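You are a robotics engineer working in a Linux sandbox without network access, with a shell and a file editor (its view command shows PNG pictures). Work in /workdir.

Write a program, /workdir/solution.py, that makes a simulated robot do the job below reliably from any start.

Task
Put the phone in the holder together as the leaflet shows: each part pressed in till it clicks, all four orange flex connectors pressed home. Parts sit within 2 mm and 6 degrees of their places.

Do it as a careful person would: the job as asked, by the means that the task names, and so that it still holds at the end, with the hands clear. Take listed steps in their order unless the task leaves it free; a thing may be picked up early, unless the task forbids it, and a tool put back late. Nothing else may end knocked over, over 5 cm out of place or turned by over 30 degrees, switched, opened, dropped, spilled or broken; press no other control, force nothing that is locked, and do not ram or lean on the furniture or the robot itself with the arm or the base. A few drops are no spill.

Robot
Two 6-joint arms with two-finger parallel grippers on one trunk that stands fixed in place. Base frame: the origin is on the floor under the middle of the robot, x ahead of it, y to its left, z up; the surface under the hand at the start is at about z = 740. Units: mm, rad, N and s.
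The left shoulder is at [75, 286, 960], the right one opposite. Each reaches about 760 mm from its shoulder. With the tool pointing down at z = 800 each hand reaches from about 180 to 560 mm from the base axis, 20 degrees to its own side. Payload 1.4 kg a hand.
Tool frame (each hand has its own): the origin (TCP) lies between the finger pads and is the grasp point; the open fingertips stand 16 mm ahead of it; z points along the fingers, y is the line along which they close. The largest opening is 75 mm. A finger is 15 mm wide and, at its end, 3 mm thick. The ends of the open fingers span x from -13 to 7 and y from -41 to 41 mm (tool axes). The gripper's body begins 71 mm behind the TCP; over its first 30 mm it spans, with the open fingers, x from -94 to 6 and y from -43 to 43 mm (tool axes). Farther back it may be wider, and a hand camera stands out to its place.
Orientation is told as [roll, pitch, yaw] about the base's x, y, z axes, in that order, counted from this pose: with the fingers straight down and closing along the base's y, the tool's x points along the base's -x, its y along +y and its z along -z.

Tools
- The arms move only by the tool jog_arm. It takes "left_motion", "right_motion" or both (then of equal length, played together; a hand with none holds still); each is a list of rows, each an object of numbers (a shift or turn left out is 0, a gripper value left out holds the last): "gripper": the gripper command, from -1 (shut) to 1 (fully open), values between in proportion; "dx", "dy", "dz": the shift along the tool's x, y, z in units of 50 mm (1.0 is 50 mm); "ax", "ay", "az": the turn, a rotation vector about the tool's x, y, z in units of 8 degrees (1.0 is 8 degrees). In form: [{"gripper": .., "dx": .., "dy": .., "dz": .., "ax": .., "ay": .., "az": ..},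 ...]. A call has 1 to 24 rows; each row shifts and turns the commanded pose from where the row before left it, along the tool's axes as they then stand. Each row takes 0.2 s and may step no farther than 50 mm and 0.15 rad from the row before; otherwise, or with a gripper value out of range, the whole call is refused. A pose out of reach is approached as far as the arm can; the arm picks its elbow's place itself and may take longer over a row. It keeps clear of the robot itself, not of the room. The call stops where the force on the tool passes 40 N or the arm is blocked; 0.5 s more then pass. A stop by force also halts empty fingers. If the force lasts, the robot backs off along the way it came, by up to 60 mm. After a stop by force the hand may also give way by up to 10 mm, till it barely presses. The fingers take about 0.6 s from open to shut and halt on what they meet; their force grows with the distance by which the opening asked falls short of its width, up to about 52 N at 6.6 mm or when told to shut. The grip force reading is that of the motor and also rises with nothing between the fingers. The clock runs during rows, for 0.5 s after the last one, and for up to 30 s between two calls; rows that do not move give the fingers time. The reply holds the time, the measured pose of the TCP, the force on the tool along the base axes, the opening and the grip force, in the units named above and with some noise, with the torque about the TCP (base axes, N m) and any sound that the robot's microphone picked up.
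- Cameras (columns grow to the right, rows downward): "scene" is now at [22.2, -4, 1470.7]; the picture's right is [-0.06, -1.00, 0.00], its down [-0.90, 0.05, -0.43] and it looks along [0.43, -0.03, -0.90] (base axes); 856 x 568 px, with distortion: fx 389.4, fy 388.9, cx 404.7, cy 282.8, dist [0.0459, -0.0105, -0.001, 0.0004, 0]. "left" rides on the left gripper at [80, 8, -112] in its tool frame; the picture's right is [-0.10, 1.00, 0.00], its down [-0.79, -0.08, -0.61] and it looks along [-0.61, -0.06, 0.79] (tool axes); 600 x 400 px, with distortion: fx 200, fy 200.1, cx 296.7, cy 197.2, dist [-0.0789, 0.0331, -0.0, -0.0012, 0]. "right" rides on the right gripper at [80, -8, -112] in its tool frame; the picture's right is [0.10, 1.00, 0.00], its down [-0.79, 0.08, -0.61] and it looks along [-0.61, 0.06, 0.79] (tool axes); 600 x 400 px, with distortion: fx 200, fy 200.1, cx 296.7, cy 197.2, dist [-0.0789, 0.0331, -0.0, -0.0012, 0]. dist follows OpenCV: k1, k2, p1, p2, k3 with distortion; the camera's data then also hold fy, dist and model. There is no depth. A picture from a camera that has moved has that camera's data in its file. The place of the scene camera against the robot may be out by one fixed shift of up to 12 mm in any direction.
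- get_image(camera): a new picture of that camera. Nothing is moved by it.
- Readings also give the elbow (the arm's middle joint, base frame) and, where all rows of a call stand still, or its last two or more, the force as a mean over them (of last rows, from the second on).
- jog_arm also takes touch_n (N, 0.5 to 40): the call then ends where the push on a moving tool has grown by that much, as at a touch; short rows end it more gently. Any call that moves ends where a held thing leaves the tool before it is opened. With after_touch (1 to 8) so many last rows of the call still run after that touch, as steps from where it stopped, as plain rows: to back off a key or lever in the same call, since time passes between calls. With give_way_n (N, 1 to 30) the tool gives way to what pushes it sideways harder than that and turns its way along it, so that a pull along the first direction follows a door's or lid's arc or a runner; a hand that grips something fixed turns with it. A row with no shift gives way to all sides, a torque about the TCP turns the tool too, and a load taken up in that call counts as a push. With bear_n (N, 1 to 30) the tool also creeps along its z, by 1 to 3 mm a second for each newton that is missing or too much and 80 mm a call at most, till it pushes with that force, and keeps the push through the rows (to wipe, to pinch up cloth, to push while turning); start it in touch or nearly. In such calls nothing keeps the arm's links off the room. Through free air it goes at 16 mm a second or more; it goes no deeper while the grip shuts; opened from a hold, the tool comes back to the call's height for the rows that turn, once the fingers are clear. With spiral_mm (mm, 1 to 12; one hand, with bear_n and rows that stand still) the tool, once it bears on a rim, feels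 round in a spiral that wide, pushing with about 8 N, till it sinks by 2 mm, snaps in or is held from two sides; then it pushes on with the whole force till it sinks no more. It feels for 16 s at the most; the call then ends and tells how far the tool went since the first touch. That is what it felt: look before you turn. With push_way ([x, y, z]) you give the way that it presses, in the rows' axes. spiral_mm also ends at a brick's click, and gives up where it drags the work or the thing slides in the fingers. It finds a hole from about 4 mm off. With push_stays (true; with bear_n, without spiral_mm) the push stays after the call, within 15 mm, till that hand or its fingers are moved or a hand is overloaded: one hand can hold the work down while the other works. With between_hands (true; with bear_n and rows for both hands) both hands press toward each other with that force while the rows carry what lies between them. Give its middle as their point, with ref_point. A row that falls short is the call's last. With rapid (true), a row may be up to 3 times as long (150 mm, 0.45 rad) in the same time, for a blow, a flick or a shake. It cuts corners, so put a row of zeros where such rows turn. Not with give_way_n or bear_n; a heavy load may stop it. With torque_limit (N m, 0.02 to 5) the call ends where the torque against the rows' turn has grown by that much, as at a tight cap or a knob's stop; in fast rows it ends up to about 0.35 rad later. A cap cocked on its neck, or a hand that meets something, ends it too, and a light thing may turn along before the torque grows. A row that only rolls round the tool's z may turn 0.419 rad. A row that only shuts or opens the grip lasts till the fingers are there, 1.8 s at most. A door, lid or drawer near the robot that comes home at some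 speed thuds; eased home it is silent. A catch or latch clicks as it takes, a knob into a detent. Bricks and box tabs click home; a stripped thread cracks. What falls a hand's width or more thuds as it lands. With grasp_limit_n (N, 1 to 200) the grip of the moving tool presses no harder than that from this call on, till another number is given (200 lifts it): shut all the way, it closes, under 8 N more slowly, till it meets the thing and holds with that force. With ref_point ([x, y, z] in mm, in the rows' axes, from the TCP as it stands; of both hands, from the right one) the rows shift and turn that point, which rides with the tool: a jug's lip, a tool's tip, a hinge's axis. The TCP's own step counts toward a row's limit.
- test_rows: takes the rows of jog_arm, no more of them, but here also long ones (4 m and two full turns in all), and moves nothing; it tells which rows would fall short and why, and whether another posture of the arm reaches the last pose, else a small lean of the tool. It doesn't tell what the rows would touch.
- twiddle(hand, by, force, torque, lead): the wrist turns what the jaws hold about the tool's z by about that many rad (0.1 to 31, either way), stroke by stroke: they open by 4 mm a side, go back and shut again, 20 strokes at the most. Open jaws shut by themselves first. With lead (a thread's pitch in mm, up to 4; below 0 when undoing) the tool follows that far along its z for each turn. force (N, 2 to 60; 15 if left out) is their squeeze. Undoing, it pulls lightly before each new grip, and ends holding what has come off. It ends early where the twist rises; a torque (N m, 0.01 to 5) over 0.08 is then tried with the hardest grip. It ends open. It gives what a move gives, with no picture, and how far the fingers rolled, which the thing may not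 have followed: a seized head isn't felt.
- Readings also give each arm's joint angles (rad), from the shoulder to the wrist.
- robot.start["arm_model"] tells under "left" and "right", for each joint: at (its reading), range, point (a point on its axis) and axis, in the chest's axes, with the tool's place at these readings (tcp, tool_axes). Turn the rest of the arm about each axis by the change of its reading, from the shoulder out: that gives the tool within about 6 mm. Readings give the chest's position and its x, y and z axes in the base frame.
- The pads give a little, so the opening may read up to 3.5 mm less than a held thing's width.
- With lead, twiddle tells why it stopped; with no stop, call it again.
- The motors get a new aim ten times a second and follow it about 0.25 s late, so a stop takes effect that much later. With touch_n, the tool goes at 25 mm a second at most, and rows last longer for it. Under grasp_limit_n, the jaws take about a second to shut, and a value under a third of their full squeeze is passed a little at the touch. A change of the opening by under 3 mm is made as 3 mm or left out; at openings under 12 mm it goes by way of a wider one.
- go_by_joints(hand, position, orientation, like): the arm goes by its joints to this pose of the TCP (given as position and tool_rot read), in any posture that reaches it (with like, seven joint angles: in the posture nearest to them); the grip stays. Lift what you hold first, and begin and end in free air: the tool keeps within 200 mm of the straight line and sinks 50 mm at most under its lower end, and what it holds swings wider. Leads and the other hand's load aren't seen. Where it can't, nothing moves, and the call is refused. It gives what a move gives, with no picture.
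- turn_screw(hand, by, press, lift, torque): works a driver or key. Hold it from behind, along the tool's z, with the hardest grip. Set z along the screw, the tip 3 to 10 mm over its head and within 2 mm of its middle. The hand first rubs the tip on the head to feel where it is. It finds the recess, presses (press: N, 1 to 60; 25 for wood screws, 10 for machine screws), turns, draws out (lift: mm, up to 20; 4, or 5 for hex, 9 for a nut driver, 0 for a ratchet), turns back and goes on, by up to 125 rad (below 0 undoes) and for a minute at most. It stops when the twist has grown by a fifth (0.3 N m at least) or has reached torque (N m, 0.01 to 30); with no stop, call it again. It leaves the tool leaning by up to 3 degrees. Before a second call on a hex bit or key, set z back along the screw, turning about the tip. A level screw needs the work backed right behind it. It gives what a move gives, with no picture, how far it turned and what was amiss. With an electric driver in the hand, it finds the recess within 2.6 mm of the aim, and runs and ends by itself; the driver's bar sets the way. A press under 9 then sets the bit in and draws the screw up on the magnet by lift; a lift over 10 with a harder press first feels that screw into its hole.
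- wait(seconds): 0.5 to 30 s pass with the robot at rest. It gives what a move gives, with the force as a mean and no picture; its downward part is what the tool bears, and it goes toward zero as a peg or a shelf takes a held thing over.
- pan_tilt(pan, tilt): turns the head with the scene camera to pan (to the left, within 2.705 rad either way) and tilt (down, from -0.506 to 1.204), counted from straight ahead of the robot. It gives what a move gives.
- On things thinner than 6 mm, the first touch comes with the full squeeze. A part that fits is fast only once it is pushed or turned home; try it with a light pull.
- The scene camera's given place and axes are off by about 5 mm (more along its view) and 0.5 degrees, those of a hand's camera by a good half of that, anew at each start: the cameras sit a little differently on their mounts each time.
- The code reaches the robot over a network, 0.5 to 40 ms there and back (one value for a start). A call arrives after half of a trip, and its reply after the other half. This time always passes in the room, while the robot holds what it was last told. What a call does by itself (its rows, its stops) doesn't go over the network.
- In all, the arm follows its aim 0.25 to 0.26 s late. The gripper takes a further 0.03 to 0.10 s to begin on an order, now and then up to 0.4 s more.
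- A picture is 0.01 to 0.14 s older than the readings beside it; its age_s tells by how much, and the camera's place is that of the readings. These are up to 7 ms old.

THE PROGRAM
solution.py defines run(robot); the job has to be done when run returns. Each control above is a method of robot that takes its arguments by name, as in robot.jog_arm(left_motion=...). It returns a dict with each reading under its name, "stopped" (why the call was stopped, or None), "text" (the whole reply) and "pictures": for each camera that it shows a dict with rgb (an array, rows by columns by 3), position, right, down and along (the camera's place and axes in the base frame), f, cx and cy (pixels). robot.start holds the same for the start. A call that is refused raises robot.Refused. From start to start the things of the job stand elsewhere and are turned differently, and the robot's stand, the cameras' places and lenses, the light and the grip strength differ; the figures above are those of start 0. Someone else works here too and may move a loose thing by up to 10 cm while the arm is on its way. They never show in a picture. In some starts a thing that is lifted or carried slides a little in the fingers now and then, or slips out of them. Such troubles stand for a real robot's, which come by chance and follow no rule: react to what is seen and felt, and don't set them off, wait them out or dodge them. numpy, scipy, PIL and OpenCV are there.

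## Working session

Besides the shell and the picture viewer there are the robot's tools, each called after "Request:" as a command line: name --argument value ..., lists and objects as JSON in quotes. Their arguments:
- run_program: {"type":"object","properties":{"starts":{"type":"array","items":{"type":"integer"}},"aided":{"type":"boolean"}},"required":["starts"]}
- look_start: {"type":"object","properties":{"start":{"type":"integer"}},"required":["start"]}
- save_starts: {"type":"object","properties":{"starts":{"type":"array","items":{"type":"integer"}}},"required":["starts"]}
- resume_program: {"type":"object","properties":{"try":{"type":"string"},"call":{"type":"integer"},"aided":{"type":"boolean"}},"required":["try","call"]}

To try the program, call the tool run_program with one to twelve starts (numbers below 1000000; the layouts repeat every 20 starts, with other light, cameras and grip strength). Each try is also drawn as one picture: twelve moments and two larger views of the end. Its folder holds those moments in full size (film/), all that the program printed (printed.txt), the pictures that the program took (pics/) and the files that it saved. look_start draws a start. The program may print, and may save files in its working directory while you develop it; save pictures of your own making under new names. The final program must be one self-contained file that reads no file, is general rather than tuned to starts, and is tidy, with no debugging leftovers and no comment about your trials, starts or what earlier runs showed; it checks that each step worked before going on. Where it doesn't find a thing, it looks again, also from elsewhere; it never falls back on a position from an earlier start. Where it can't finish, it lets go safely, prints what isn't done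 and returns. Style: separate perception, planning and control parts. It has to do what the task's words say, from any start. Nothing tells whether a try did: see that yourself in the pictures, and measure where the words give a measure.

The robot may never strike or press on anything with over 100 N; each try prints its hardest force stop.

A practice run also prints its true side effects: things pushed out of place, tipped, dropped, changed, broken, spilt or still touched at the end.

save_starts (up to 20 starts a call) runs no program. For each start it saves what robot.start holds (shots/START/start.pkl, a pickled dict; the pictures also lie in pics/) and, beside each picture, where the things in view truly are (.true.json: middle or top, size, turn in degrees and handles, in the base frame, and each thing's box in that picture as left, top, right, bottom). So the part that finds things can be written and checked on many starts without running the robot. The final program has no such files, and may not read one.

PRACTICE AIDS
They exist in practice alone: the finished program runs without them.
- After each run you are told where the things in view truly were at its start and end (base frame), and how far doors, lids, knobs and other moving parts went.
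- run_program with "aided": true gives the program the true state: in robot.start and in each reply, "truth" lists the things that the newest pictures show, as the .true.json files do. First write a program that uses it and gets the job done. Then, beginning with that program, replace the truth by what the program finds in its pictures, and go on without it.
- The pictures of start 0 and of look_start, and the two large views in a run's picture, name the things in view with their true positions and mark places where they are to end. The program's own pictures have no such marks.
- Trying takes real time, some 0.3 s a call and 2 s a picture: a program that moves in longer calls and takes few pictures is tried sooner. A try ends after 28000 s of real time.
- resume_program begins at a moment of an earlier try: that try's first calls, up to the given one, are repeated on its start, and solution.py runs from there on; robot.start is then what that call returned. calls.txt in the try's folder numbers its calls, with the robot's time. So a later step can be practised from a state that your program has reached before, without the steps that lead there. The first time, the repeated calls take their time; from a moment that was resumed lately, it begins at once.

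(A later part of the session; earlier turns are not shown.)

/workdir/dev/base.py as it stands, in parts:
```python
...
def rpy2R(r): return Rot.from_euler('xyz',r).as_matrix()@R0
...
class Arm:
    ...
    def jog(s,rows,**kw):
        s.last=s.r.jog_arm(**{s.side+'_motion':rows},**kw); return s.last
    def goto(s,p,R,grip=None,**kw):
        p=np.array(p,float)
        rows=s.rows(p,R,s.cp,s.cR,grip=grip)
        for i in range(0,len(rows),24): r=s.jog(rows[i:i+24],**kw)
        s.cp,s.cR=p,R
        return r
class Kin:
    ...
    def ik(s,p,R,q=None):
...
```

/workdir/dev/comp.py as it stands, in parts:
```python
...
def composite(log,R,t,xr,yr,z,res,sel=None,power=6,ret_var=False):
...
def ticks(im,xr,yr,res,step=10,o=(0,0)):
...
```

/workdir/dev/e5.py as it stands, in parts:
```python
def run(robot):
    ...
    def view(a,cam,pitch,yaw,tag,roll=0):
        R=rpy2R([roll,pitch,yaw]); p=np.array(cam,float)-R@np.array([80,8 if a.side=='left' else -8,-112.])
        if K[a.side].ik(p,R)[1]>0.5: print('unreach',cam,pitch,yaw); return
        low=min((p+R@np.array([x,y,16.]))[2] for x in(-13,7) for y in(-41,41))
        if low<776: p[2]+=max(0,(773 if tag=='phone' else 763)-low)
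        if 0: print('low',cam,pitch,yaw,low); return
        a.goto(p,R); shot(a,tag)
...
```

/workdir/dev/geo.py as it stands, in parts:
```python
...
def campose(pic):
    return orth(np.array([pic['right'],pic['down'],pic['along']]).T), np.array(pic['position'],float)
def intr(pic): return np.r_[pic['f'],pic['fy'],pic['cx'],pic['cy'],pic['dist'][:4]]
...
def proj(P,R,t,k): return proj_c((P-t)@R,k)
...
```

View /tmp/l.png

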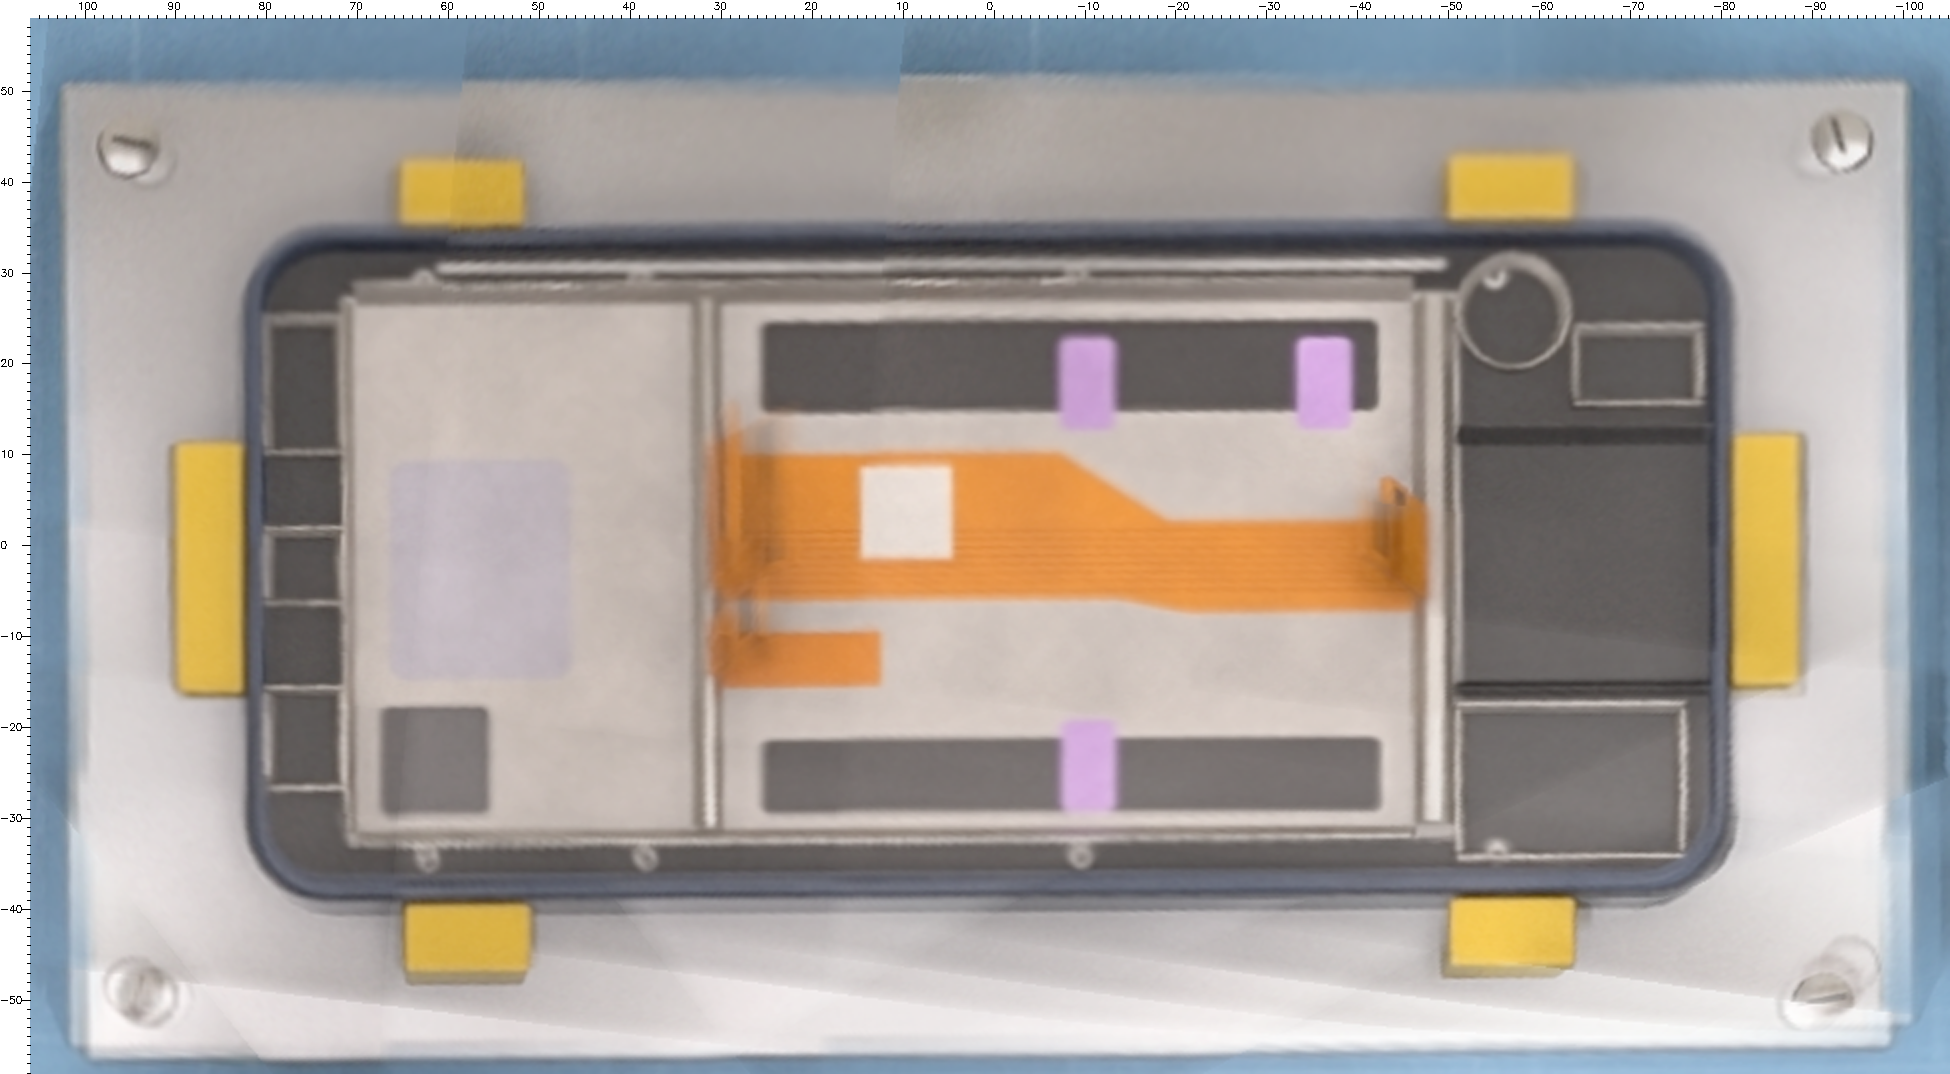

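View /tmp/p.png

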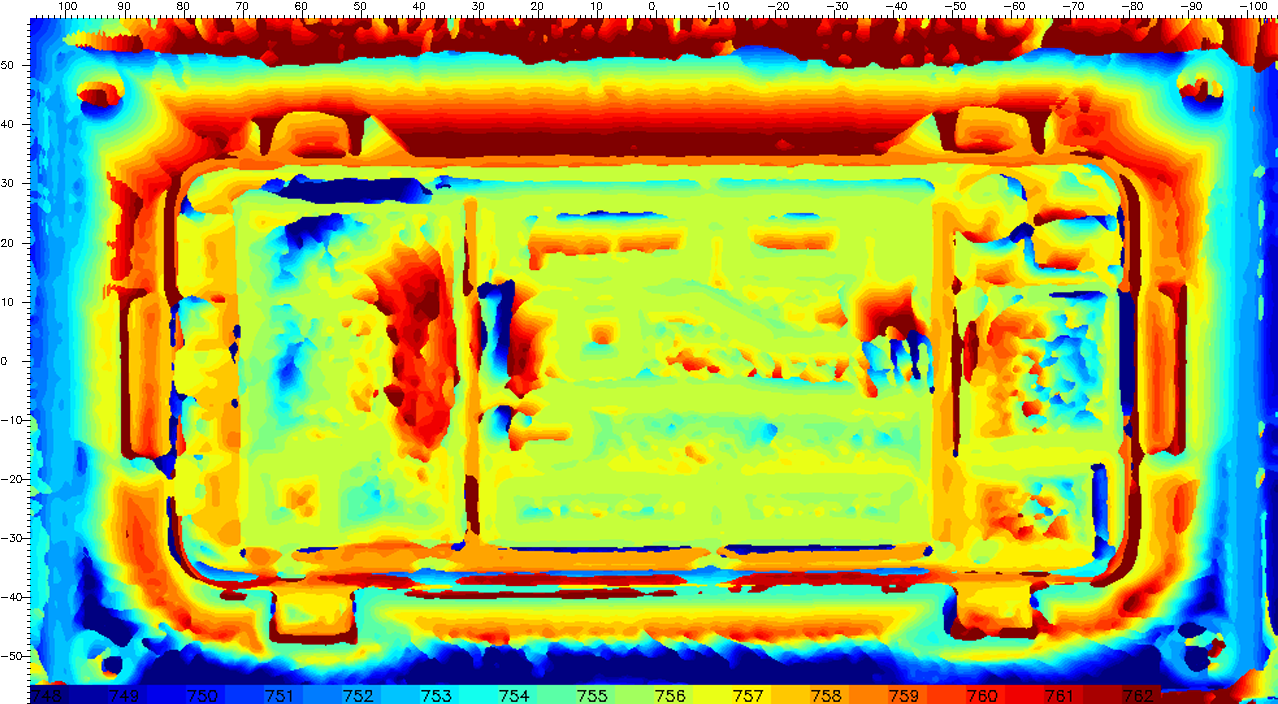

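```bash
mkdir -p /workdir/src && cd /workdir
cat > src/b_render.py <<'E'
# ---------------------------------------------------------------------------
# Geometry
# ---------------------------------------------------------------------------

def rotation(vector):
    """Rotation matrix of a rotation vector."""
    return cv2.Rodrigues(np.asarray(vector, float))[0]


def rotation_vector(matrix):
    return Rotation.from_matrix(matrix).as_rotvec()


def pose(position=(0, 0, 0), axes=np.eye(3)):
    """4 x 4 transform from a position and a matrix whose columns are the axes."""
    result = np.eye(4)
    result[:3, :3], result[:3, 3] = axes, position
    return result


def flat_pose(x, y, z, yaw=0.0):
    return pose((x, y, z), rotation((0, 0, yaw)))


def inverse(transform):
    return pose(-transform[:3, :3].T @ transform[:3, 3], transform[:3, :3].T)


def apply(transform, points):
    return np.asarray(points, float) @ transform[:3, :3].T + transform[:3, 3]


def nudged(transform, twist):
    """The pose shifted by twist[:3] and turned by twist[3:] about its origin (outer axes)."""
    return pose(transform[:3, 3] + twist[:3], rotation(twist[3:]) @ transform[:3, :3])


def twist_between(start, end):
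    """The twist that nudges the pose start into the pose end."""
    return np.r_[end[:3, 3] - start[:3, 3], rotation_vector(end[:3, :3] @ start[:3, :3].T)]


def yaw_of(transform):
    return math.atan2(transform[1, 0] - transform[0, 1], transform[0, 0] + transform[1, 1])


def tilt_of(transform):
    return math.acos(min(1.0, transform[2, 2]))


def wrapped(angle, period=2 * math.pi):
    return (angle + period / 2) % period - period / 2


def unit(vector):
    return np.asarray(vector, float) / (np.linalg.norm(vector) + 1e-12)


def outline(x0, x1, y0, y1, radius=0.0):
    """Counter-clockwise corners of a rectangle, rounded by radius."""
    if not radius:
        return np.array([(x1, y1), (x0, y1), (x0, y0), (x1, y0)], float)
    radius = min(max(radius, 0.01), (x1 - x0) / 2, (y1 - y0) / 2)
    angles = (np.arange(4) + 0.5) * math.pi / 8
    centres = outline(x0 + radius, x1 - radius, y0 + radius, y1 - radius)
    return np.concatenate([
        centre + radius * np.c_[np.cos(angles + k * math.pi / 2), np.sin(angles + k * math.pi / 2)]
        for k, centre in enumerate(centres)])


# ---------------------------------------------------------------------------
# Perception: drawing the models as a camera would see them
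# ---------------------------------------------------------------------------

class Mesh:
    """Coloured quadrilaterals, built from slabs.

    A slab is (colour, x0, x1, y0, y1, z0, z1[, corner radius[, wall]]), or
    (colour, corners, z0, z1) for any convex outline.  A wall makes it a fence.
    """

    def __init__(self, slabs):
        quads, colours = [], []
        for colour, *size in slabs:
            top = np.array(PALETTE[colour] if isinstance(colour, str) else colour, float)
            for quad, is_side in self._faces(size):
                quads.append(quad)
                colours.append(top * SIDE_SHADE if is_side else top)
        self.quads = np.array(quads, float)
        self.colours = np.array(colours)
        diagonals = self.quads[:, 2:] - self.quads[:, :2]
        self.normals = np.cross(diagonals[:, 0], diagonals[:, 1])
        self.levels = self.quads[:, :, 2].mean(1)

    @staticmethod
    def _faces(size):
        hole = None
        if len(size) == 3:
            rim, z0, z1 = np.array(size[0], float), size[1], size[2]
        else:
            x0, x1, y0, y1, z0, z1, radius, wall = (*size, 0, 0)[:8]
            rim = outline(x0, x1, y0, y1, radius)
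            if wall:
                hole = outline(x0 + wall, x1 - wall, y0 + wall, y1 - wall,
                               max(radius - wall, 0.01) if radius else 0)
        count = len(rim)
        heights = np.linspace(z0, z1, math.ceil((z1 - z0) / 1.5) + 1) if z1 > z0 else []
        for loop in [rim] if hole is None else [rim, hole[::-1]]:
            for a, b in zip(loop, np.roll(loop, -1, 0)):
                for low, high in zip(heights, heights[1:]):
                    yield [(*a, low), (*b, low), (*b, high), (*a, high)], True
        if hole is None:
            for k in range(1, count - 1, 2):
                yield [(*rim[i], z1) for i in (0, k, k + 1, min(k + 2, count - 1))], False
        else:
            for k in range(count):
                yield [(*p, z1) for p in (rim[k - 1], rim[k], hole[k], hole[k - 1])], False


Body = namedtuple("Body", "mesh pose")


def clip_near(quad, near=15.0):
    """The piece of a polygon (camera axes) that lies in front of the camera."""
    kept = []
    for a, b in zip(quad, np.roll(quad, -1, 0)):
        if a[2] >= near:
            kept.append(a)
        if (a[2] >= near) != (b[2] >= near):
            kept.append(a + (b - a) * (near - a[2]) / (b[2] - a[2]))
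    return np.array(kept)


def draw(lens, camera, window, bodies, marked=(), fine=4):
    """Picture of the bodies in a window (left, top, right, bottom) of an ideal camera.

    Faces are painted from the lowest up.  The fourth channel tells how much of
    each pixel the bodies listed in marked cover.
    """
    left, top, right, bottom = window
    canvas = np.empty(((bottom - top) * fine, (right - left) * fine, 4), np.uint8)
    cv2.rectangle(canvas, (0, 0), canvas.shape[1::-1], (*PALETTE["sheet"], 0), -1)
    quads, colours, levels = [], [], []
    for body, mark in [(b, 0) for b in bodies] + [(b, 255) for b in marked]:
        mesh = body.mesh
        to_body = inverse(body.pose) @ camera
        facing = np.einsum("ij,ij->i", mesh.normals, to_body[:3, 3] - mesh.quads[:, 0]) > 0
        quads.append((mesh.quads[facing] - to_body[:3, 3]) @ to_body[:3, :3])
        colours.append(np.c_[mesh.colours[facing], np.full(facing.sum(), mark)])
        leaning = 20.0 * (body.pose[2, 2] < 0.995)
        levels.append(mesh.levels[facing] + body.pose[2, 3] + leaning)
    quads, colours, levels = map(np.concatenate, (quads, colours, levels))

    def to_canvas(points):
        pixels = (lens.project(points) - (left - 0.5, top - 0.5)) * fine - 0.5
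        return np.rint(pixels * 16).astype(np.int32)

    ahead = quads[:, :, 2] >= 15.0
    whole = ahead.all(1)
    corners = to_canvas(np.where(whole[:, None, None], quads, 1.0))
    inside = ((corners.max(1) >= 0) & (corners.min(1) <= np.array(canvas.shape[1::-1]) * 16)).all(1)
    shown = np.flatnonzero(np.where(whole, inside, ahead.any(1)))
    colours = colours.tolist()
    for k in shown[np.argsort(levels[shown].round(3), kind="stable")]:
        polygon = corners[k] if whole[k] else to_canvas(clip_near(quads[k]))
        cv2.fillConvexPoly(canvas, polygon, colours[k], cv2.LINE_8, 4)
    small = cv2.resize(canvas, (right - left, bottom - top), interpolation=cv2.INTER_AREA)
    return small.astype(np.float32)


class Lens:
    """An ideal pinhole camera, and the way to redraw a real picture as it would see it."""

    def __init__(self, picture):
        self.height, self.width = picture["rgb"].shape[:2]
        self.f = float(picture["f"])
        self.centre = np.array([picture["cx"], picture["cy"]], float)
        real = np.array([[self.f, 0, self.centre[0]],
                         [0, picture.get("fy", self.f), self.centre[1]], [0, 0, 1]])
        ideal = real.copy()
        ideal[1, 1] = self.f
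        self.maps = cv2.initUndistortRectifyMap(
            real, np.array(picture.get("dist", np.zeros(5)), float), None, ideal,
            (self.width, self.height), cv2.CV_32FC1)
        self.valid = ((self.maps[0] > 1) & (self.maps[0] < self.width - 2)
                      & (self.maps[1] > 1) & (self.maps[1] < self.height - 2))
        self.blur = 0.8

    def straighten(self, rgb):
        return cv2.remap(np.float32(rgb), *self.maps, cv2.INTER_CUBIC,
                         borderMode=cv2.BORDER_REPLICATE)

    def project(self, points):
        return points[..., :2] / np.maximum(points[..., 2:], 1e-3) * self.f + self.centre

    def rays(self, pixels):
        plane = (np.asarray(pixels, float) - self.centre) / self.f
        return np.concatenate([plane, np.ones_like(plane[..., :1])], -1)

    def window(self, points, margin):
        """Window round points (camera axes), or None where they are out of view."""
        pixels = self.project(points)
        low = np.maximum(np.floor(pixels.min(0) - margin), 0)
        high = np.minimum(np.ceil(pixels.max(0) + margin), (self.width, self.height))
        return tuple(int(v) for v in (*low, *high)) if (high - low > 7).all() else None


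def smooth(image, sigma):
    return cv2.GaussianBlur(image, (0, 0), sigma, borderType=cv2.BORDER_REPLICATE)


def crop(image, window):
    return image[window[1]:window[3], window[0]:window[2]]


def compare(seen, drawn, usable, span):
    """Match a drawing to a picture, letting brightness and contrast vary over span pixels.

    Returns the residual, the local contrast factor and a robust weight.
    """
    weight = usable[..., None]
    total = smooth(usable, span)[..., None] + 1e-4
    seen = seen - smooth(seen * weight, span) / total
    drawn = drawn - smooth(drawn * weight, span) / total
    channels = np.ones((1, 3), np.float32)
    shared = smooth(cv2.transform(seen * drawn, channels) * usable, span)
    own = smooth(cv2.transform(drawn * drawn, channels) * usable, span)
    contrast = np.clip((shared + 30.0) / (own + 30.0), 0.0, 2.5)
    residual = seen - contrast[..., None] * drawn
    misfit = smooth(cv2.transform(residual * residual, channels) * usable, 0.5 * span)
    return residual, contrast, usable / (misfit + 40.0)
E
cat > src/a_head.py <<'E'
import math
from collections import namedtuple

import cv2
import numpy as np
from scipy.spatial.transform import Rotation

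E
cat > dev/model0.py <<'E'
SIDE_SHADE=0.6
PALETTE=dict(sheet=(85,135,180),mat=(85,175,145),plate=(175,168,168),yellow=(215,170,45),navy=(58,62,88),dark=(62,58,58),floor=(185,175,168),
 steel=(170,160,152),tape=(66,62,62),lilac=(190,140,215),pale=(170,160,180),grey=(100,94,98),orange=(225,120,35),white=(220,212,205),black=(36,34,34),screw=(190,185,180))
HOLDER=[
 ['plate',-55,55,-101,101,10,14],
 ['screw',43.5,50.5,89.5,96.5,14,15.2,3.5],['screw',-50.5,-43.5,89.5,96.5,14,15.2,3.5],['screw',43.5,50.5,-96.5,-89.5,14,15.2,3.5],['screw',-50.5,-43.5,-96.5,-89.5,14,15.2,3.5],
 ['yellow',37.2,44.6,50.6,64.4,14,17.3],['yellow',-44.6,-37.2,50.6,64.4,14,17.3],['yellow',37.2,44.6,-64.4,-50.6,14,17.3],['yellow',-44.6,-37.2,-64.4,-50.6,14,17.3],
 ['yellow',-14,14,82.2,89.6,14,17.3],['yellow',-14,14,-89.6,-82.2,14,17.3],
 ['dark',-36,36,-81,81,16,16,9],
 ['navy',-37,37,-82,82,14,19.6,10,1.8],
 ['floor',-30,30,-50,70,16,16],
 ['pale',-12,12,45.8,65.8,16,16],['grey',-27,-15.3,55,66.8,16,16],
 ['tape',17.2,27,-43.2,24.7,16,16],['tape',-27,-19,-43.2,24.7,16,16],
 ['lilac',15,25,-14.3,-8.2,16,16],['lilac',15,25,-40.2,-34.2,16,16],['lilac',-27,-17,-14.3,-8.2,16,16],
 ['orange',-4,12,-8.2,29.5,16,16],['orange',[[12,-8.2],[-4,-8.2],[-4,-20],[4.7,-20]],16,16],['orange',-5.2,4.7,-47,-19,16,16],['orange',-13.5,-7.5,12,29.5,16,16],
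 ['white',0.7,10.7,4,14,16,16],
 ['steel',29.5,30.6,-47,70.5,16,18],['steel',-30.6,-29.5,-47,70.5,16,18],
 ['steel',-30,30,69.7,70.8,16,18],['steel',-30,30,29.8,31.6,16,18],['steel',-30,30,-50.5,-47.3,16,18],
 ['steel',12.3,27.3,71,79.6,16,17.3,0,0.7],['steel',-4.4,4.4,71,79.6,16,17.3,0,0.7],['steel',-24.8,-13.2,71,79.6,16,17.3,0,0.7],
 ['steel',21,33.6,-64,-51.4,16,17.3,6.3,0.7],['steel',16.8,26,-79,-64.2,16,17.3,0,0.7],['steel',-33,-15.4,-76.8,-51.2,16,17.3,0,0.7],
 ['black',13.2,14.2,-79.5,-51.5,16,17.3],['black',-14.6,-13.6,-79.5,-51.5,16,17.3],
 ['steel',32.2,33.2,-50.5,60.5,16,16.8],
]
E
cat > dev/core.py <<'E'
import glob,sys,pickle,json,time
def load(*files):
    g={}
    for f in files: exec(compile(open('/workdir/'+f).read(),f,'exec'),g)
    return g
E
cat > dev/fit1.py <<'E'
import sys; sys.path.insert(0,'/workdir/dev')
from core import *
globals().update(load('src/a_head.py','dev/model0.py','src/b_render.py'))
log,F,M=pickle.load(open('/workdir/dev/sfm.pkl','rb'))
R,t,P=pickle.load(open('/workdir/dev/lev.pkl','rb'))
G=flat_pose(1.8,-0.5,0,-0.006)@pose((-374,-150,-740))
cams=[G@pose(t[i],R[i]) for i in range(len(log))]
pickle.dump(cams,open('/workdir/dev/cams0.pkl','wb'))
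lens=Lens(log[0]['pic']); mesh=Mesh(HOLDER); print(len(mesh.quads))
out=[]
for i in [10,31,43,39]:
    im=lens.straighten(log[i]['pic']['rgb']); t0=time.time()
    d=draw(lens,cams[i],(100,0,500,170),[Body(mesh,pose())]); print(time.time()-t0)
    out.append(np.hstack([im[:170,100:500],smooth(d[...,:3],0.6)])[::-1,::-1])
cv2.imwrite('/tmp/l.png',cv2.resize(np.vstack(out)[...,::-1],None,fx=2,fy=2,interpolation=cv2.INTER_CUBIC))
E
python3 dev/fit1.py
```

```text
515
0.00803518295288086
0.00687408447265625
0.0042572021484375
0.004585981369018555[ WARN:0@0.767] global loadsave.cpp:1063 imwrite_ Unsupported depth image for selected encoder is fallbacked to CV_8U.
```

View /tmp/l.png

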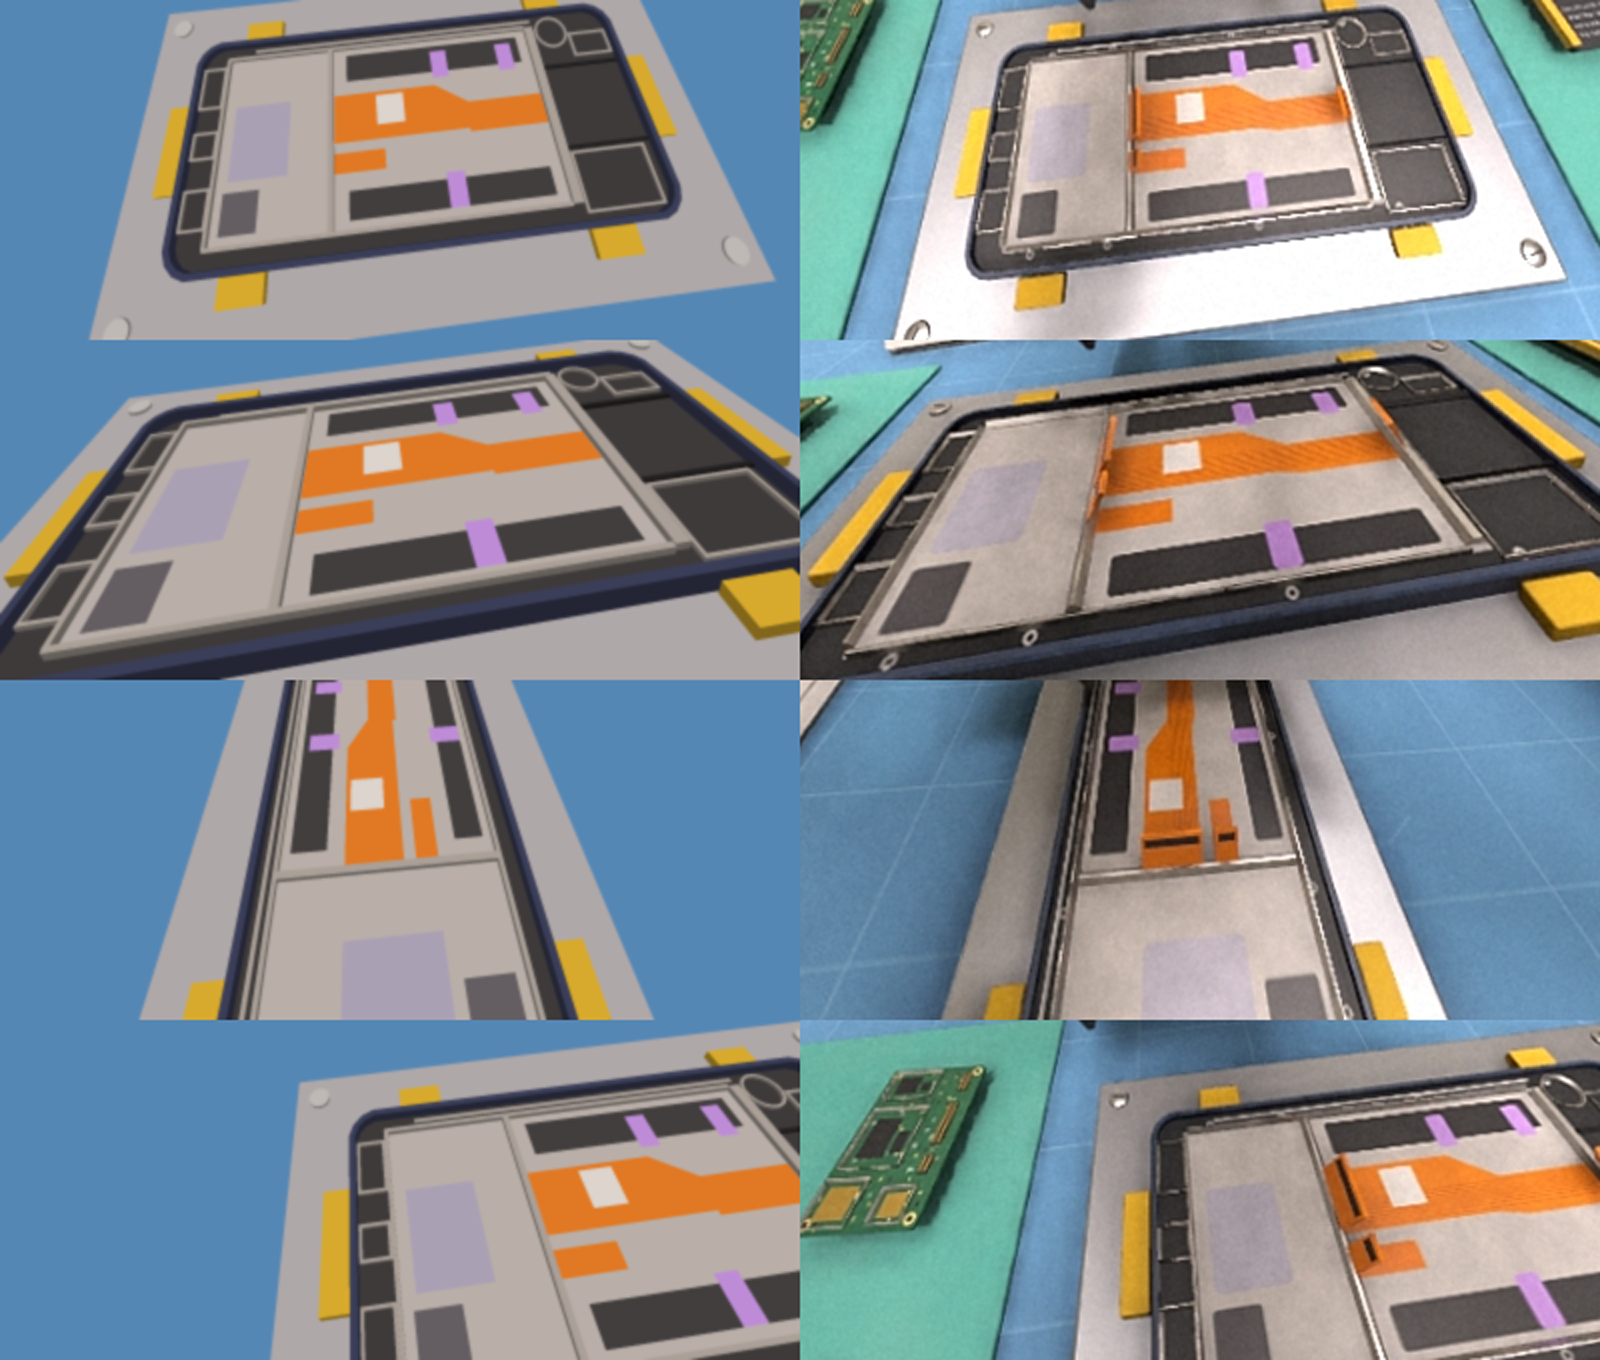

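```bash
cd /workdir && cat > src/c_align.py <<'E'
class View:
    """A straightened picture with the camera's pose in the workplace frame."""

    def __init__(self, lens, rgb, camera, usable):
        self.lens, self.camera = lens, camera
        self.image = lens.straighten(rgb)
        self.usable = np.float32(usable & lens.valid)

    def pixels(self, points):
        return self.lens.project(apply(inverse(self.camera), points))

    def on_plane(self, pixels, plane):
        """Where the rays through pixels meet the xy plane of the pose plane."""
        rays = self.lens.rays(pixels) @ self.camera[:3, :3].T
        normal, eye = plane[:3, 2], self.camera[:3, 3]
        slope = rays @ normal
        reach = (plane[:3, 3] - eye) @ normal / np.where(np.abs(slope) < 0.05, -0.05, slope)
        return eye + rays * np.clip(reach, 20.0, 900.0)[..., None]

    def window(self, points, margin):
        return self.lens.window(apply(inverse(self.camera), points), margin)

    def sketch(self, window, bodies, marked=(), soften=0.0, fine=4):
        """The picture and the matching drawing in a window, and the marked share of each pixel."""
        drawing = draw(self.lens, self.camera, window, bodies, marked, fine)
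        drawing = smooth(drawing, math.hypot(self.lens.blur, soften))
        seen = crop(self.image, window)
        return (smooth(seen, soften) if soften else seen,
                np.ascontiguousarray(drawing[..., :3]), drawing[..., 3] / 255)


def pull(view, window, seen, drawn, usable, plane, pivot, span, cell=2):
    """How the picture pulls on what is drawn: normal equations for its twist about pivot.

    The drawn things are taken to lie near the xy plane of the pose plane.
    """
    residual, contrast, weight = compare(seen, drawn, usable, span)
    across = cv2.Scharr(drawn, -1, 1, 0, scale=1 / 32)
    down = cv2.Scharr(drawn, -1, 0, 1, scale=1 / 32)
    channels = np.ones((1, 3), np.float32)
    rows, columns = usable.shape[0] // cell, usable.shape[1] // cell

    def pooled(a, b, factor):
        product = (cv2.transform(a * b, channels) * factor)[:rows * cell, :columns * cell]
        return cv2.resize(product, (columns, rows), interpolation=cv2.INTER_AREA).ravel()

    once = weight * contrast * (cell * cell * PIXEL_TRUST)
    twice = once * contrast
    uu, uv, vv = pooled(across, across, twice), pooled(across, down, twice), pooled(down, down, twice)
    ru, rv = pooled(across, residual, once), pooled(down, residual, once)
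    cells = np.flatnonzero(uu + vv > 1e-4)
    pixels = np.c_[cells % columns, cells // columns] * cell + (cell - 1) / 2 + window[:2]
    points = view.on_plane(pixels, plane)
    axes = view.camera[:3, :3]
    local = (points - view.camera[:3, 3]) @ axes
    flows = []
    for k in (0, 1):
        shift = (axes[:, k] - np.outer(local[:, k] / local[:, 2], axes[:, 2])) * view.lens.f / local[:, 2:]
        flows.append(np.c_[shift, np.cross(points - pivot, shift)])
    ju, jv = flows
    mixed = (ju.T * uv[cells]) @ jv
    matrix = (ju.T * uu[cells]) @ ju + mixed + mixed.T + (jv.T * vv[cells]) @ jv
    return matrix, -(ju.T @ ru[cells] + jv.T @ rv[cells])
E
cat >> dev/model0.py <<'E'
PIXEL_TRUST=0.3
E
cat > dev/fit2.py <<'E'
import sys; sys.path.insert(0,'/workdir/dev')
from core import *
globals().update(load('src/a_head.py','dev/model0.py','src/b_render.py','src/c_align.py'))
import comp
log,F,M=pickle.load(open('/workdir/dev/sfm.pkl','rb'))
cams=pickle.load(open('/workdir/dev/cams0.pkl','rb'))
R=[c[:3,:3] for c in cams]; t=[c[:3,3] for c in cams]
xr=(-150,100);yr=(-330,330);res=0.35
sel=list(range(17,29))+list(range(6,15))
im=comp.composite(log,R,t,xr,yr,2.5,res,sel=sel)
cv2.imwrite('/tmp/l.png',comp.ticks(im[...,::-1],xr,yr,res,20))
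E
python3 dev/fit2.py
```

```text
(no output)
```

View /tmp/l.png

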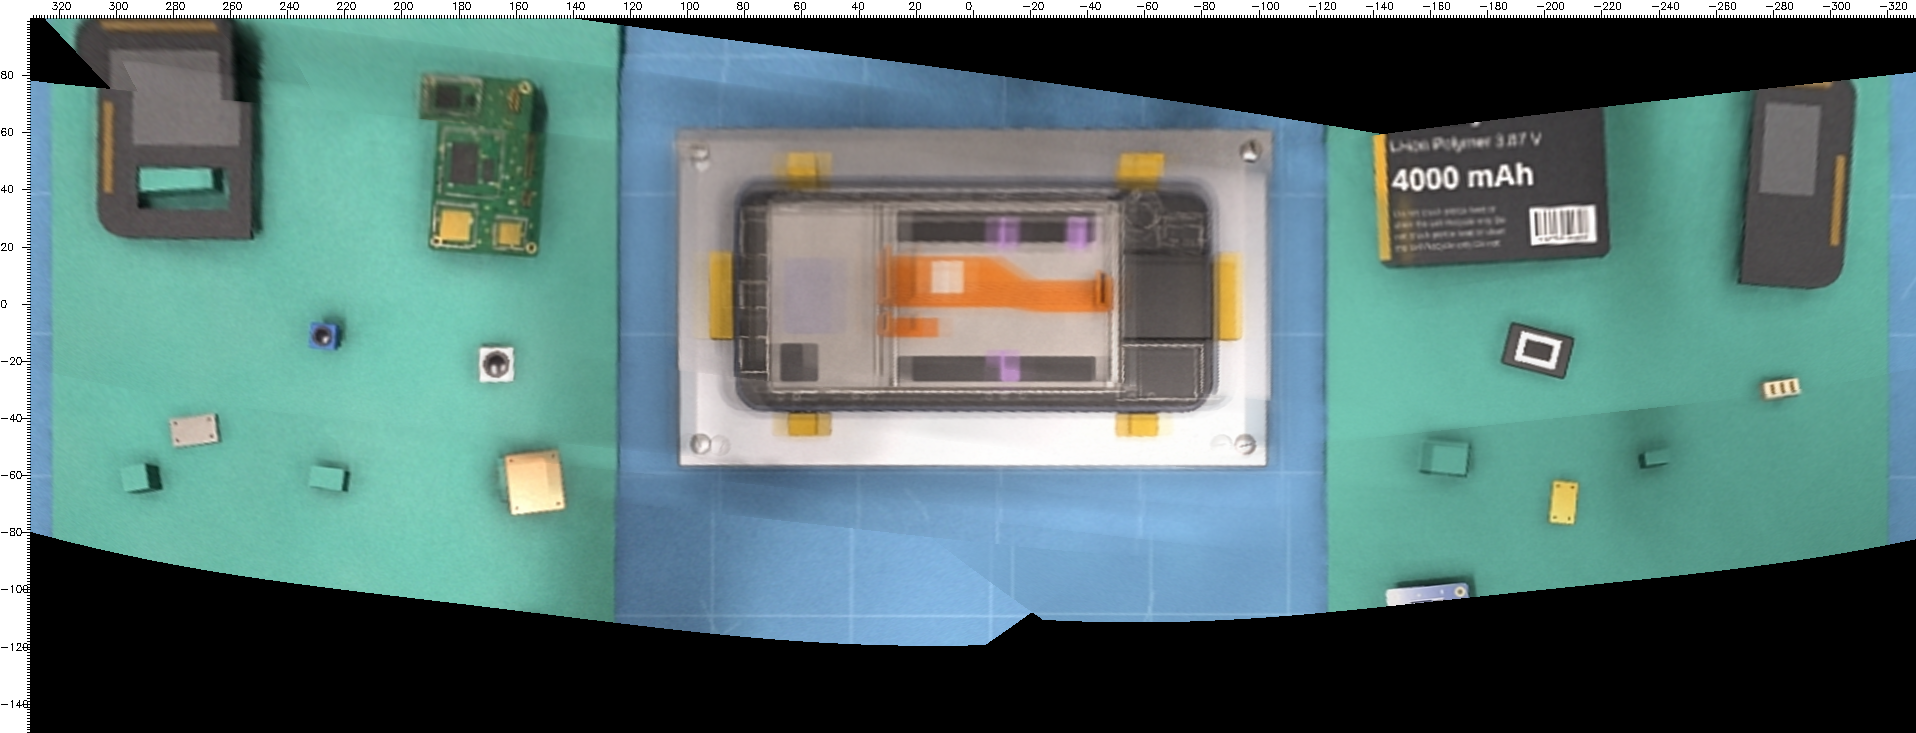

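```bash
cd /workdir && cat > dev/e6.py <<'E'
def run(robot):
    L=Arm(robot,'left'); Rr=Arm(robot,'right')
    K={s:Kin(robot.start['arm_model'][s]) for s in ('left','right')}
    log=[]
    def shot(a,tag):
        a.jog([{},{}])
        r=robot.get_image(camera=a.side)
        p,R=a.pose()
        print(tag,'err',(p-a.cp).round(1),a.last['stopped'],a.last['left_gripper_width'],a.last['right_gripper_width'])
        log.append(dict(tag=tag,side=a.side,pic=r['pictures'][a.side],state={k:v for k,v in a.last.items() if k!='pictures'},truth=r.get('truth')))
    def view(a,cam,pitch,yaw,tag,roll=0):
        R=rpy2R([roll,pitch,yaw]); p=np.array(cam,float)-R@np.array([80,8 if a.side=='left' else -8,-112.])
        if K[a.side].ik(p,R)[1]>0.5: print('unreach',cam,pitch,yaw); return
        a.goto(p,R); shot(a,tag)
    Rr.goto([300,-300,950],rpy2R([0,0,0]))
    L.goto([300,350,950],rpy2R([0,0,0]))
    for a,ys in ((L,(370,270)),(Rr,(-70,20))):
        for y in ys:
            for x,z,pt in ((230,1000,0),(300,980,0.1),(215,920,-0.2),(250,920,0.0)):
                view(a,[x,y,z],pt,0,'mat')
        a.goto([400,ys[0],900],rpy2R([0,0,0]))
        a.goto([420,400 if a is L else -300,1000],rpy2R([0,-1.0,0]))
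        a.goto([420,400 if a is L else -300,1100],rpy2R([0,-1.5,0]))
        for g in (1,0.3,-0.4,-0.8,-1):
            a.jog([{'gripper':g},{}]); shot(a,'grip')
        a.jog([{'gripper':1}])
        a.goto([300,350 if a is L else -300,950],rpy2R([0,0,0]))
    # left fingers seen from the side
    RL=np.array([[0,0,-1.],[0,-1,0],[-1,0,0]]).T
    RL=rpy2R([-1.2,0,0])
    RL=RL@Rot.from_rotvec([0,0,0]).as_matrix()
    print(K['left'].ik(np.array([280,0,880.]),RL))
    L.goto([280,100,900],RL); L.goto([280,0,880],RL,grip=-0.5)
    Rr.goto([350,-120,900],rpy2R([0,0,0]))
    view(Rr,[262,-50,960],0,0,'side')
    view(Rr,[262,-20,950],0,0,'side')
    view(Rr,[262,-70,930],0,0,'side')
    L.jog([{'gripper':-1},{}]); shot(Rr,'side')
    pickle.dump(log,open('log.pkl','wb'))
E
cat dev/base.py dev/e6.py > solution.py
```

```text
(no output)
```

Request:
run_program --starts '[6]' --aided true

```text
start 6: the program ran to its end; ended at 84 s after 105 calls; force stops 0; side effects: none; picture: runs/008_start6/film.png
truly, at the start (base frame, mm): selfie camera middle [261.0, 305.0, 752.0], turned -82.0 degrees; earpiece middle [264.0, 396.0, 745.0], turned -96.0 degrees; light sensor middle [261.0, 425.0, 752.0], turned -85.0 degrees; logic board middle [421.0, 320.0, 751.0], turned -94.0 degrees; copper shield middle [312.0, 304.0, 751.0], turned -83.0 degrees; tin shield middle [331.0, 423.0, 744.0], turned -83.0 degrees; main camera middle [355.0, 318.0, 745.0], turned -89.0 degrees; wide-angle camera middle [364.0, 375.0, 752.0], turned -95.0 degrees; port board middle [264.0, -13.0, 752.0], turned -85.0 degrees; brass shield middle [306.0, -59.0, 744.0], turned -95.0 degrees; vibration motor middle [264.0, -137.0, 752.0], turned -90.0 degrees; loudspeaker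 middle [360.0, -50.0, 745.0], turned -104.0 degrees; earphone jack middle [346.0, -134.0, 745.0], turned -82.0 degrees; pouch battery middle [418.0, -33.0, 752.0], turned -87.0 degrees; camera cover middle [434.0, 425.0, 750.0], turned -90.0 degrees; speaker cover middle [418.0, -137.0, 750.0], turned -94.0 degrees
truly, at the end (base frame, mm): earpiece middle [264.0, 396.0, 745.0], turned -96.0 degrees; copper shield middle [312.0, 304.0, 751.0], turned -83.0 degrees; tin shield middle [331.0, 423.0, 744.0], turned -83.0 degrees; main camera middle [355.0, 318.0, 745.0], turned -89.0 degrees; wide-angle camera middle [364.0, 375.0, 752.0], turned -95.0 degrees; port board middle [264.0, -13.0, 752.0], turned -85.0 degrees; brass shield middle [306.0, -59.0, 744.0], turned -95.0 degrees; vibration motor middle [264.0, -137.0, 752.0], turned -90.0 degrees; loudspeaker middle [360.0, -50.0, 745.0], turned -104.0 degrees; earphone jack middle [346.0, -134.0, 745.0], turned -82.0 degrees; pouch battery middle [418.0, -33.0, 752.0], turned -87.0 degrees; camera cover middle [434.0, 425.0, 750.0], turned -90.0 degrees; speaker cover middle [418.0, -137.0, 750.0], turned -94.0 degrees; port connector middle [376.0, 105.0, 766.0], turned to 120.0 degrees (shut 0.0, open 125.0); phone frame middle [376.0, 150.0, 757.0], turned -90.0 degrees; round cell middle [357.0, -380.0, 752.0], turned -90.0 degrees
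truly, parts that move: port connector turns from 0 (shut) to 125 (open) degrees: 120 at the start, 120 to 120 on the way, 120 at the end; fingerprint connector turns from 0 (shut) to 125 (open) degrees: 120 at the start, 120 to 120 on the way, 120 at the end; display connector turns from 0 (shut) to 125 (open) degrees: 120 at the start, 120 to 120 on the way, 120 at the end
mat err [-1.2  0.4  1.6] None 74.9 74.9
mat err [ 0.9 -0.9 -0.5] None 74.9 74.9
mat err [-2.3 -0.5 -0.6] None 74.9 74.9
mat err [ 0.7 -0.2  0.3] None 74.9 74.9
mat err [ 0.  -0.2 -1. ] None 74.9 74.9
mat err [0.5 0.6 0.4] None 74.9 74.9
mat err [-2.1  0.1 -0.1] None 74.9 74.9
mat err [1.4 0.8 0.9] None 74.9 74.9
grip err [-0.4  1.1 -2.2] None 74.9 74.9
grip err [-0.5  0.1 -1.4] None 49.0 74.9
grip err [-0.6  0.3 -1.1] None 23.2 74.9
grip err [-0.7  0.5 -1.4] None 8.0 74.9
grip err [-0.5  0.7 -1. ] None 0.0 74.9
mat err [-1.5  0.4  1.6] None 74.9 74.9
mat err [0.9 0.1 1.2] None 74.9 74.9
mat err [-2.2 -0.3 -0.4] None 74.9 74.9
mat err [1.9 1.1 0.8] None 74.9 74.9
mat err [0.5 0.8 0.3] None 74.9 74.9
mat err [1.7 0.1 0.8] None 74.9 74.9
mat err [-2.7 -1.2 -2. ] None 74.9 74.9
mat err [1.7 1.2 0.2] None 74.9 74.9
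grip err [-0.9  0.7 -2.7] None 74.9 74.9
grip err [-0.8  0.9 -2.6] None 74.9 49.0
grip err [-1.   2.2 -2.2] None 74.9 23.2
grip err [-1.1  1.5 -2.1] None 74.9 8.0
grip err [-0.9  2.3 -2.1] None 74.9 0.0
(array([ 0.50210001,  0.3784498 ,  2.48014592, -0.60813374,  0.61450407,
        0.98740048]), np.float64(0.00015177444026435554))
side err [-3.1 -0.6  1.8] None 18.6 74.5
side err [ 1.4 -4.1  0.3] None 18.6 74.5
side err [-1.8 -0.2 -0.7] None 18.6 74.5
side err [-1.8 -0.2 -0.6] None 0.0 74.5
```

```bash
cd /workdir; python3 - <<'E'
import cv2, numpy as np,glob,pickle
log=pickle.load(open('/workdir/runs/008_start6/log.pkl','rb'))
print([(i,l['tag']) for i,l in enumerate(log)])
g=[l['pic']['rgb'][...,::-1] for l in log if l['tag']=='grip']; s=[l['pic']['rgb'][...,::-1] for l in log if l['tag']=='side']
f=lambda a:np.uint8(255*(a/255.)**0.55)
top=np.hstack([cv2.resize(f(g[i][150:280,210:400]),None,fx=2.5,fy=2.5,interpolation=cv2.INTER_CUBIC) for i in (0,2,4,7)])
bot=np.hstack([cv2.resize(f(x[0:150,240:430+100][:, :290]),(475,246),interpolation=cv2.INTER_CUBIC) for x in s])
cv2.imwrite('/tmp/l.png',np.vstack([top,bot]))
E
```

```text
[(0, 'mat'), (1, 'mat'), (2, 'mat'), (3, 'mat'), (4, 'mat'), (5, 'mat'), (6, 'mat'), (7, 'mat'), (8, 'grip'), (9, 'grip'), (10, 'grip'), (11, 'grip'), (12, 'grip'), (13, 'mat'), (14, 'mat'), (15, 'mat'), (16, 'mat'), (17, 'mat'), (18, 'mat'), (19, 'mat'), (20, 'mat'), (21, 'grip'), (22, 'grip'), (23, 'grip'), (24, 'grip'), (25, 'grip'), (26, 'side'), (27, 'side'), (28, 'side'), (29, 'side')]
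```

View /tmp/l.png

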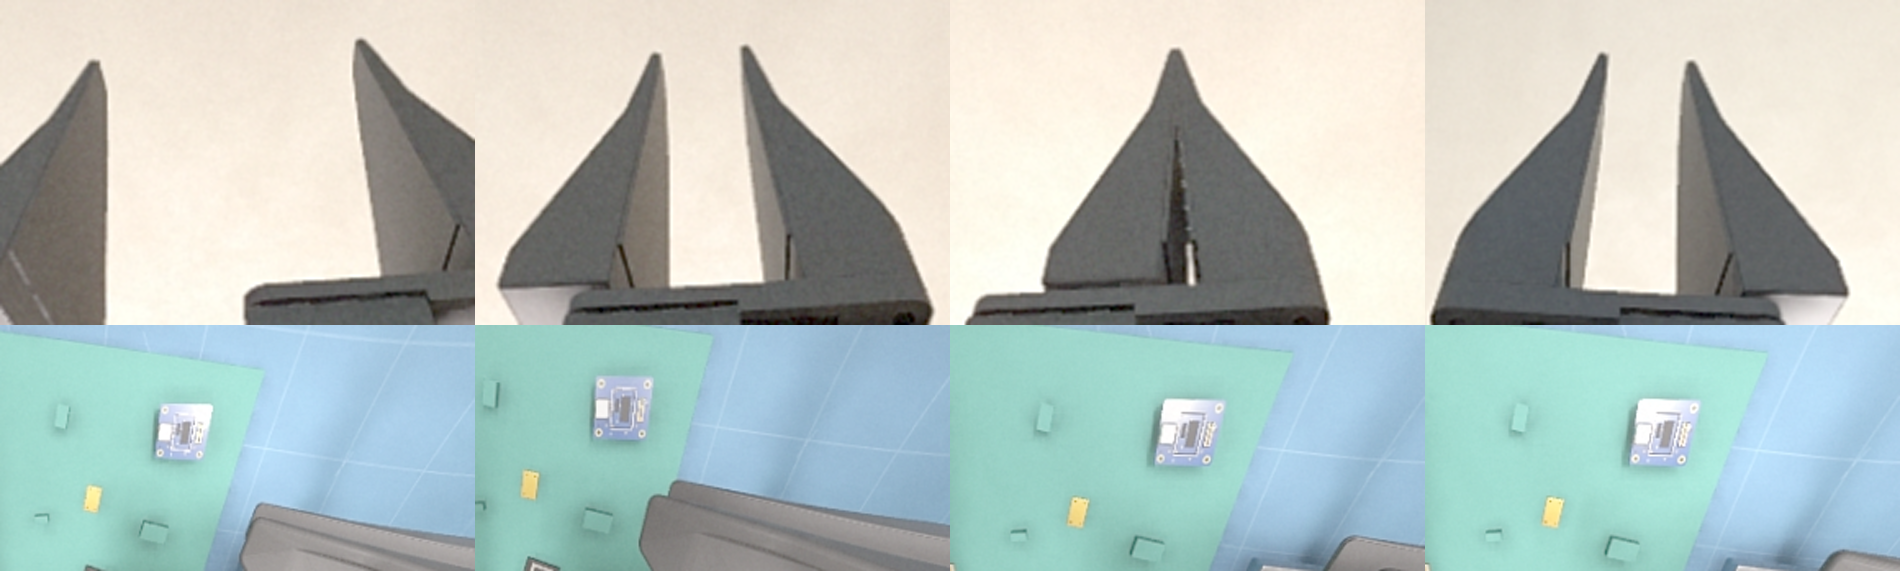

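```bash
cd /workdir; python3 - <<'E'
import sys; sys.path.insert(0,'/workdir/dev')
from geo import *
exec(open('/workdir/dev/base.py').read())
log=pickle.load(open('/workdir/runs/008_start6/log.pkl','rb'))
out=[]
for l in log[26:28]:
    R,t=campose(l['pic']); p=np.array(l['state']['left_position']); RL=rpy2R(l['state']['left_tool_rot'])
    w=l['state']['left_gripper_width']
    # plane of the upper finger's inner face; axes: u=tool z, v=tool x
    sgn=np.sign(RL[2,1]); M=np.array([RL[:,0],RL[:,2],RL[:,1]]).T
    xs=np.arange(30,-50,-0.15); zs=np.arange(40,-70,-0.15); X,Z=np.meshgrid(xs,zs,indexing='ij')
    P=p+X[...,None]*RL[:,0]+Z[...,None]*RL[:,2]+sgn*w/2*RL[:,1]
    uv=proj(P,R,t,intr(l['pic'])).astype(np.float32)
    im=cv2.remap(l['pic']['rgb'][...,::-1].copy(),uv[...,0],uv[...,1],cv2.INTER_CUBIC)
    import comp
    out.append(comp.ticks(np.uint8(255*(im/255.)**0.6),(-50,30),(-70,40),0.15))
cv2.imwrite('/tmp/l.png',np.hstack(out))
E
```

```text
(no output)
```

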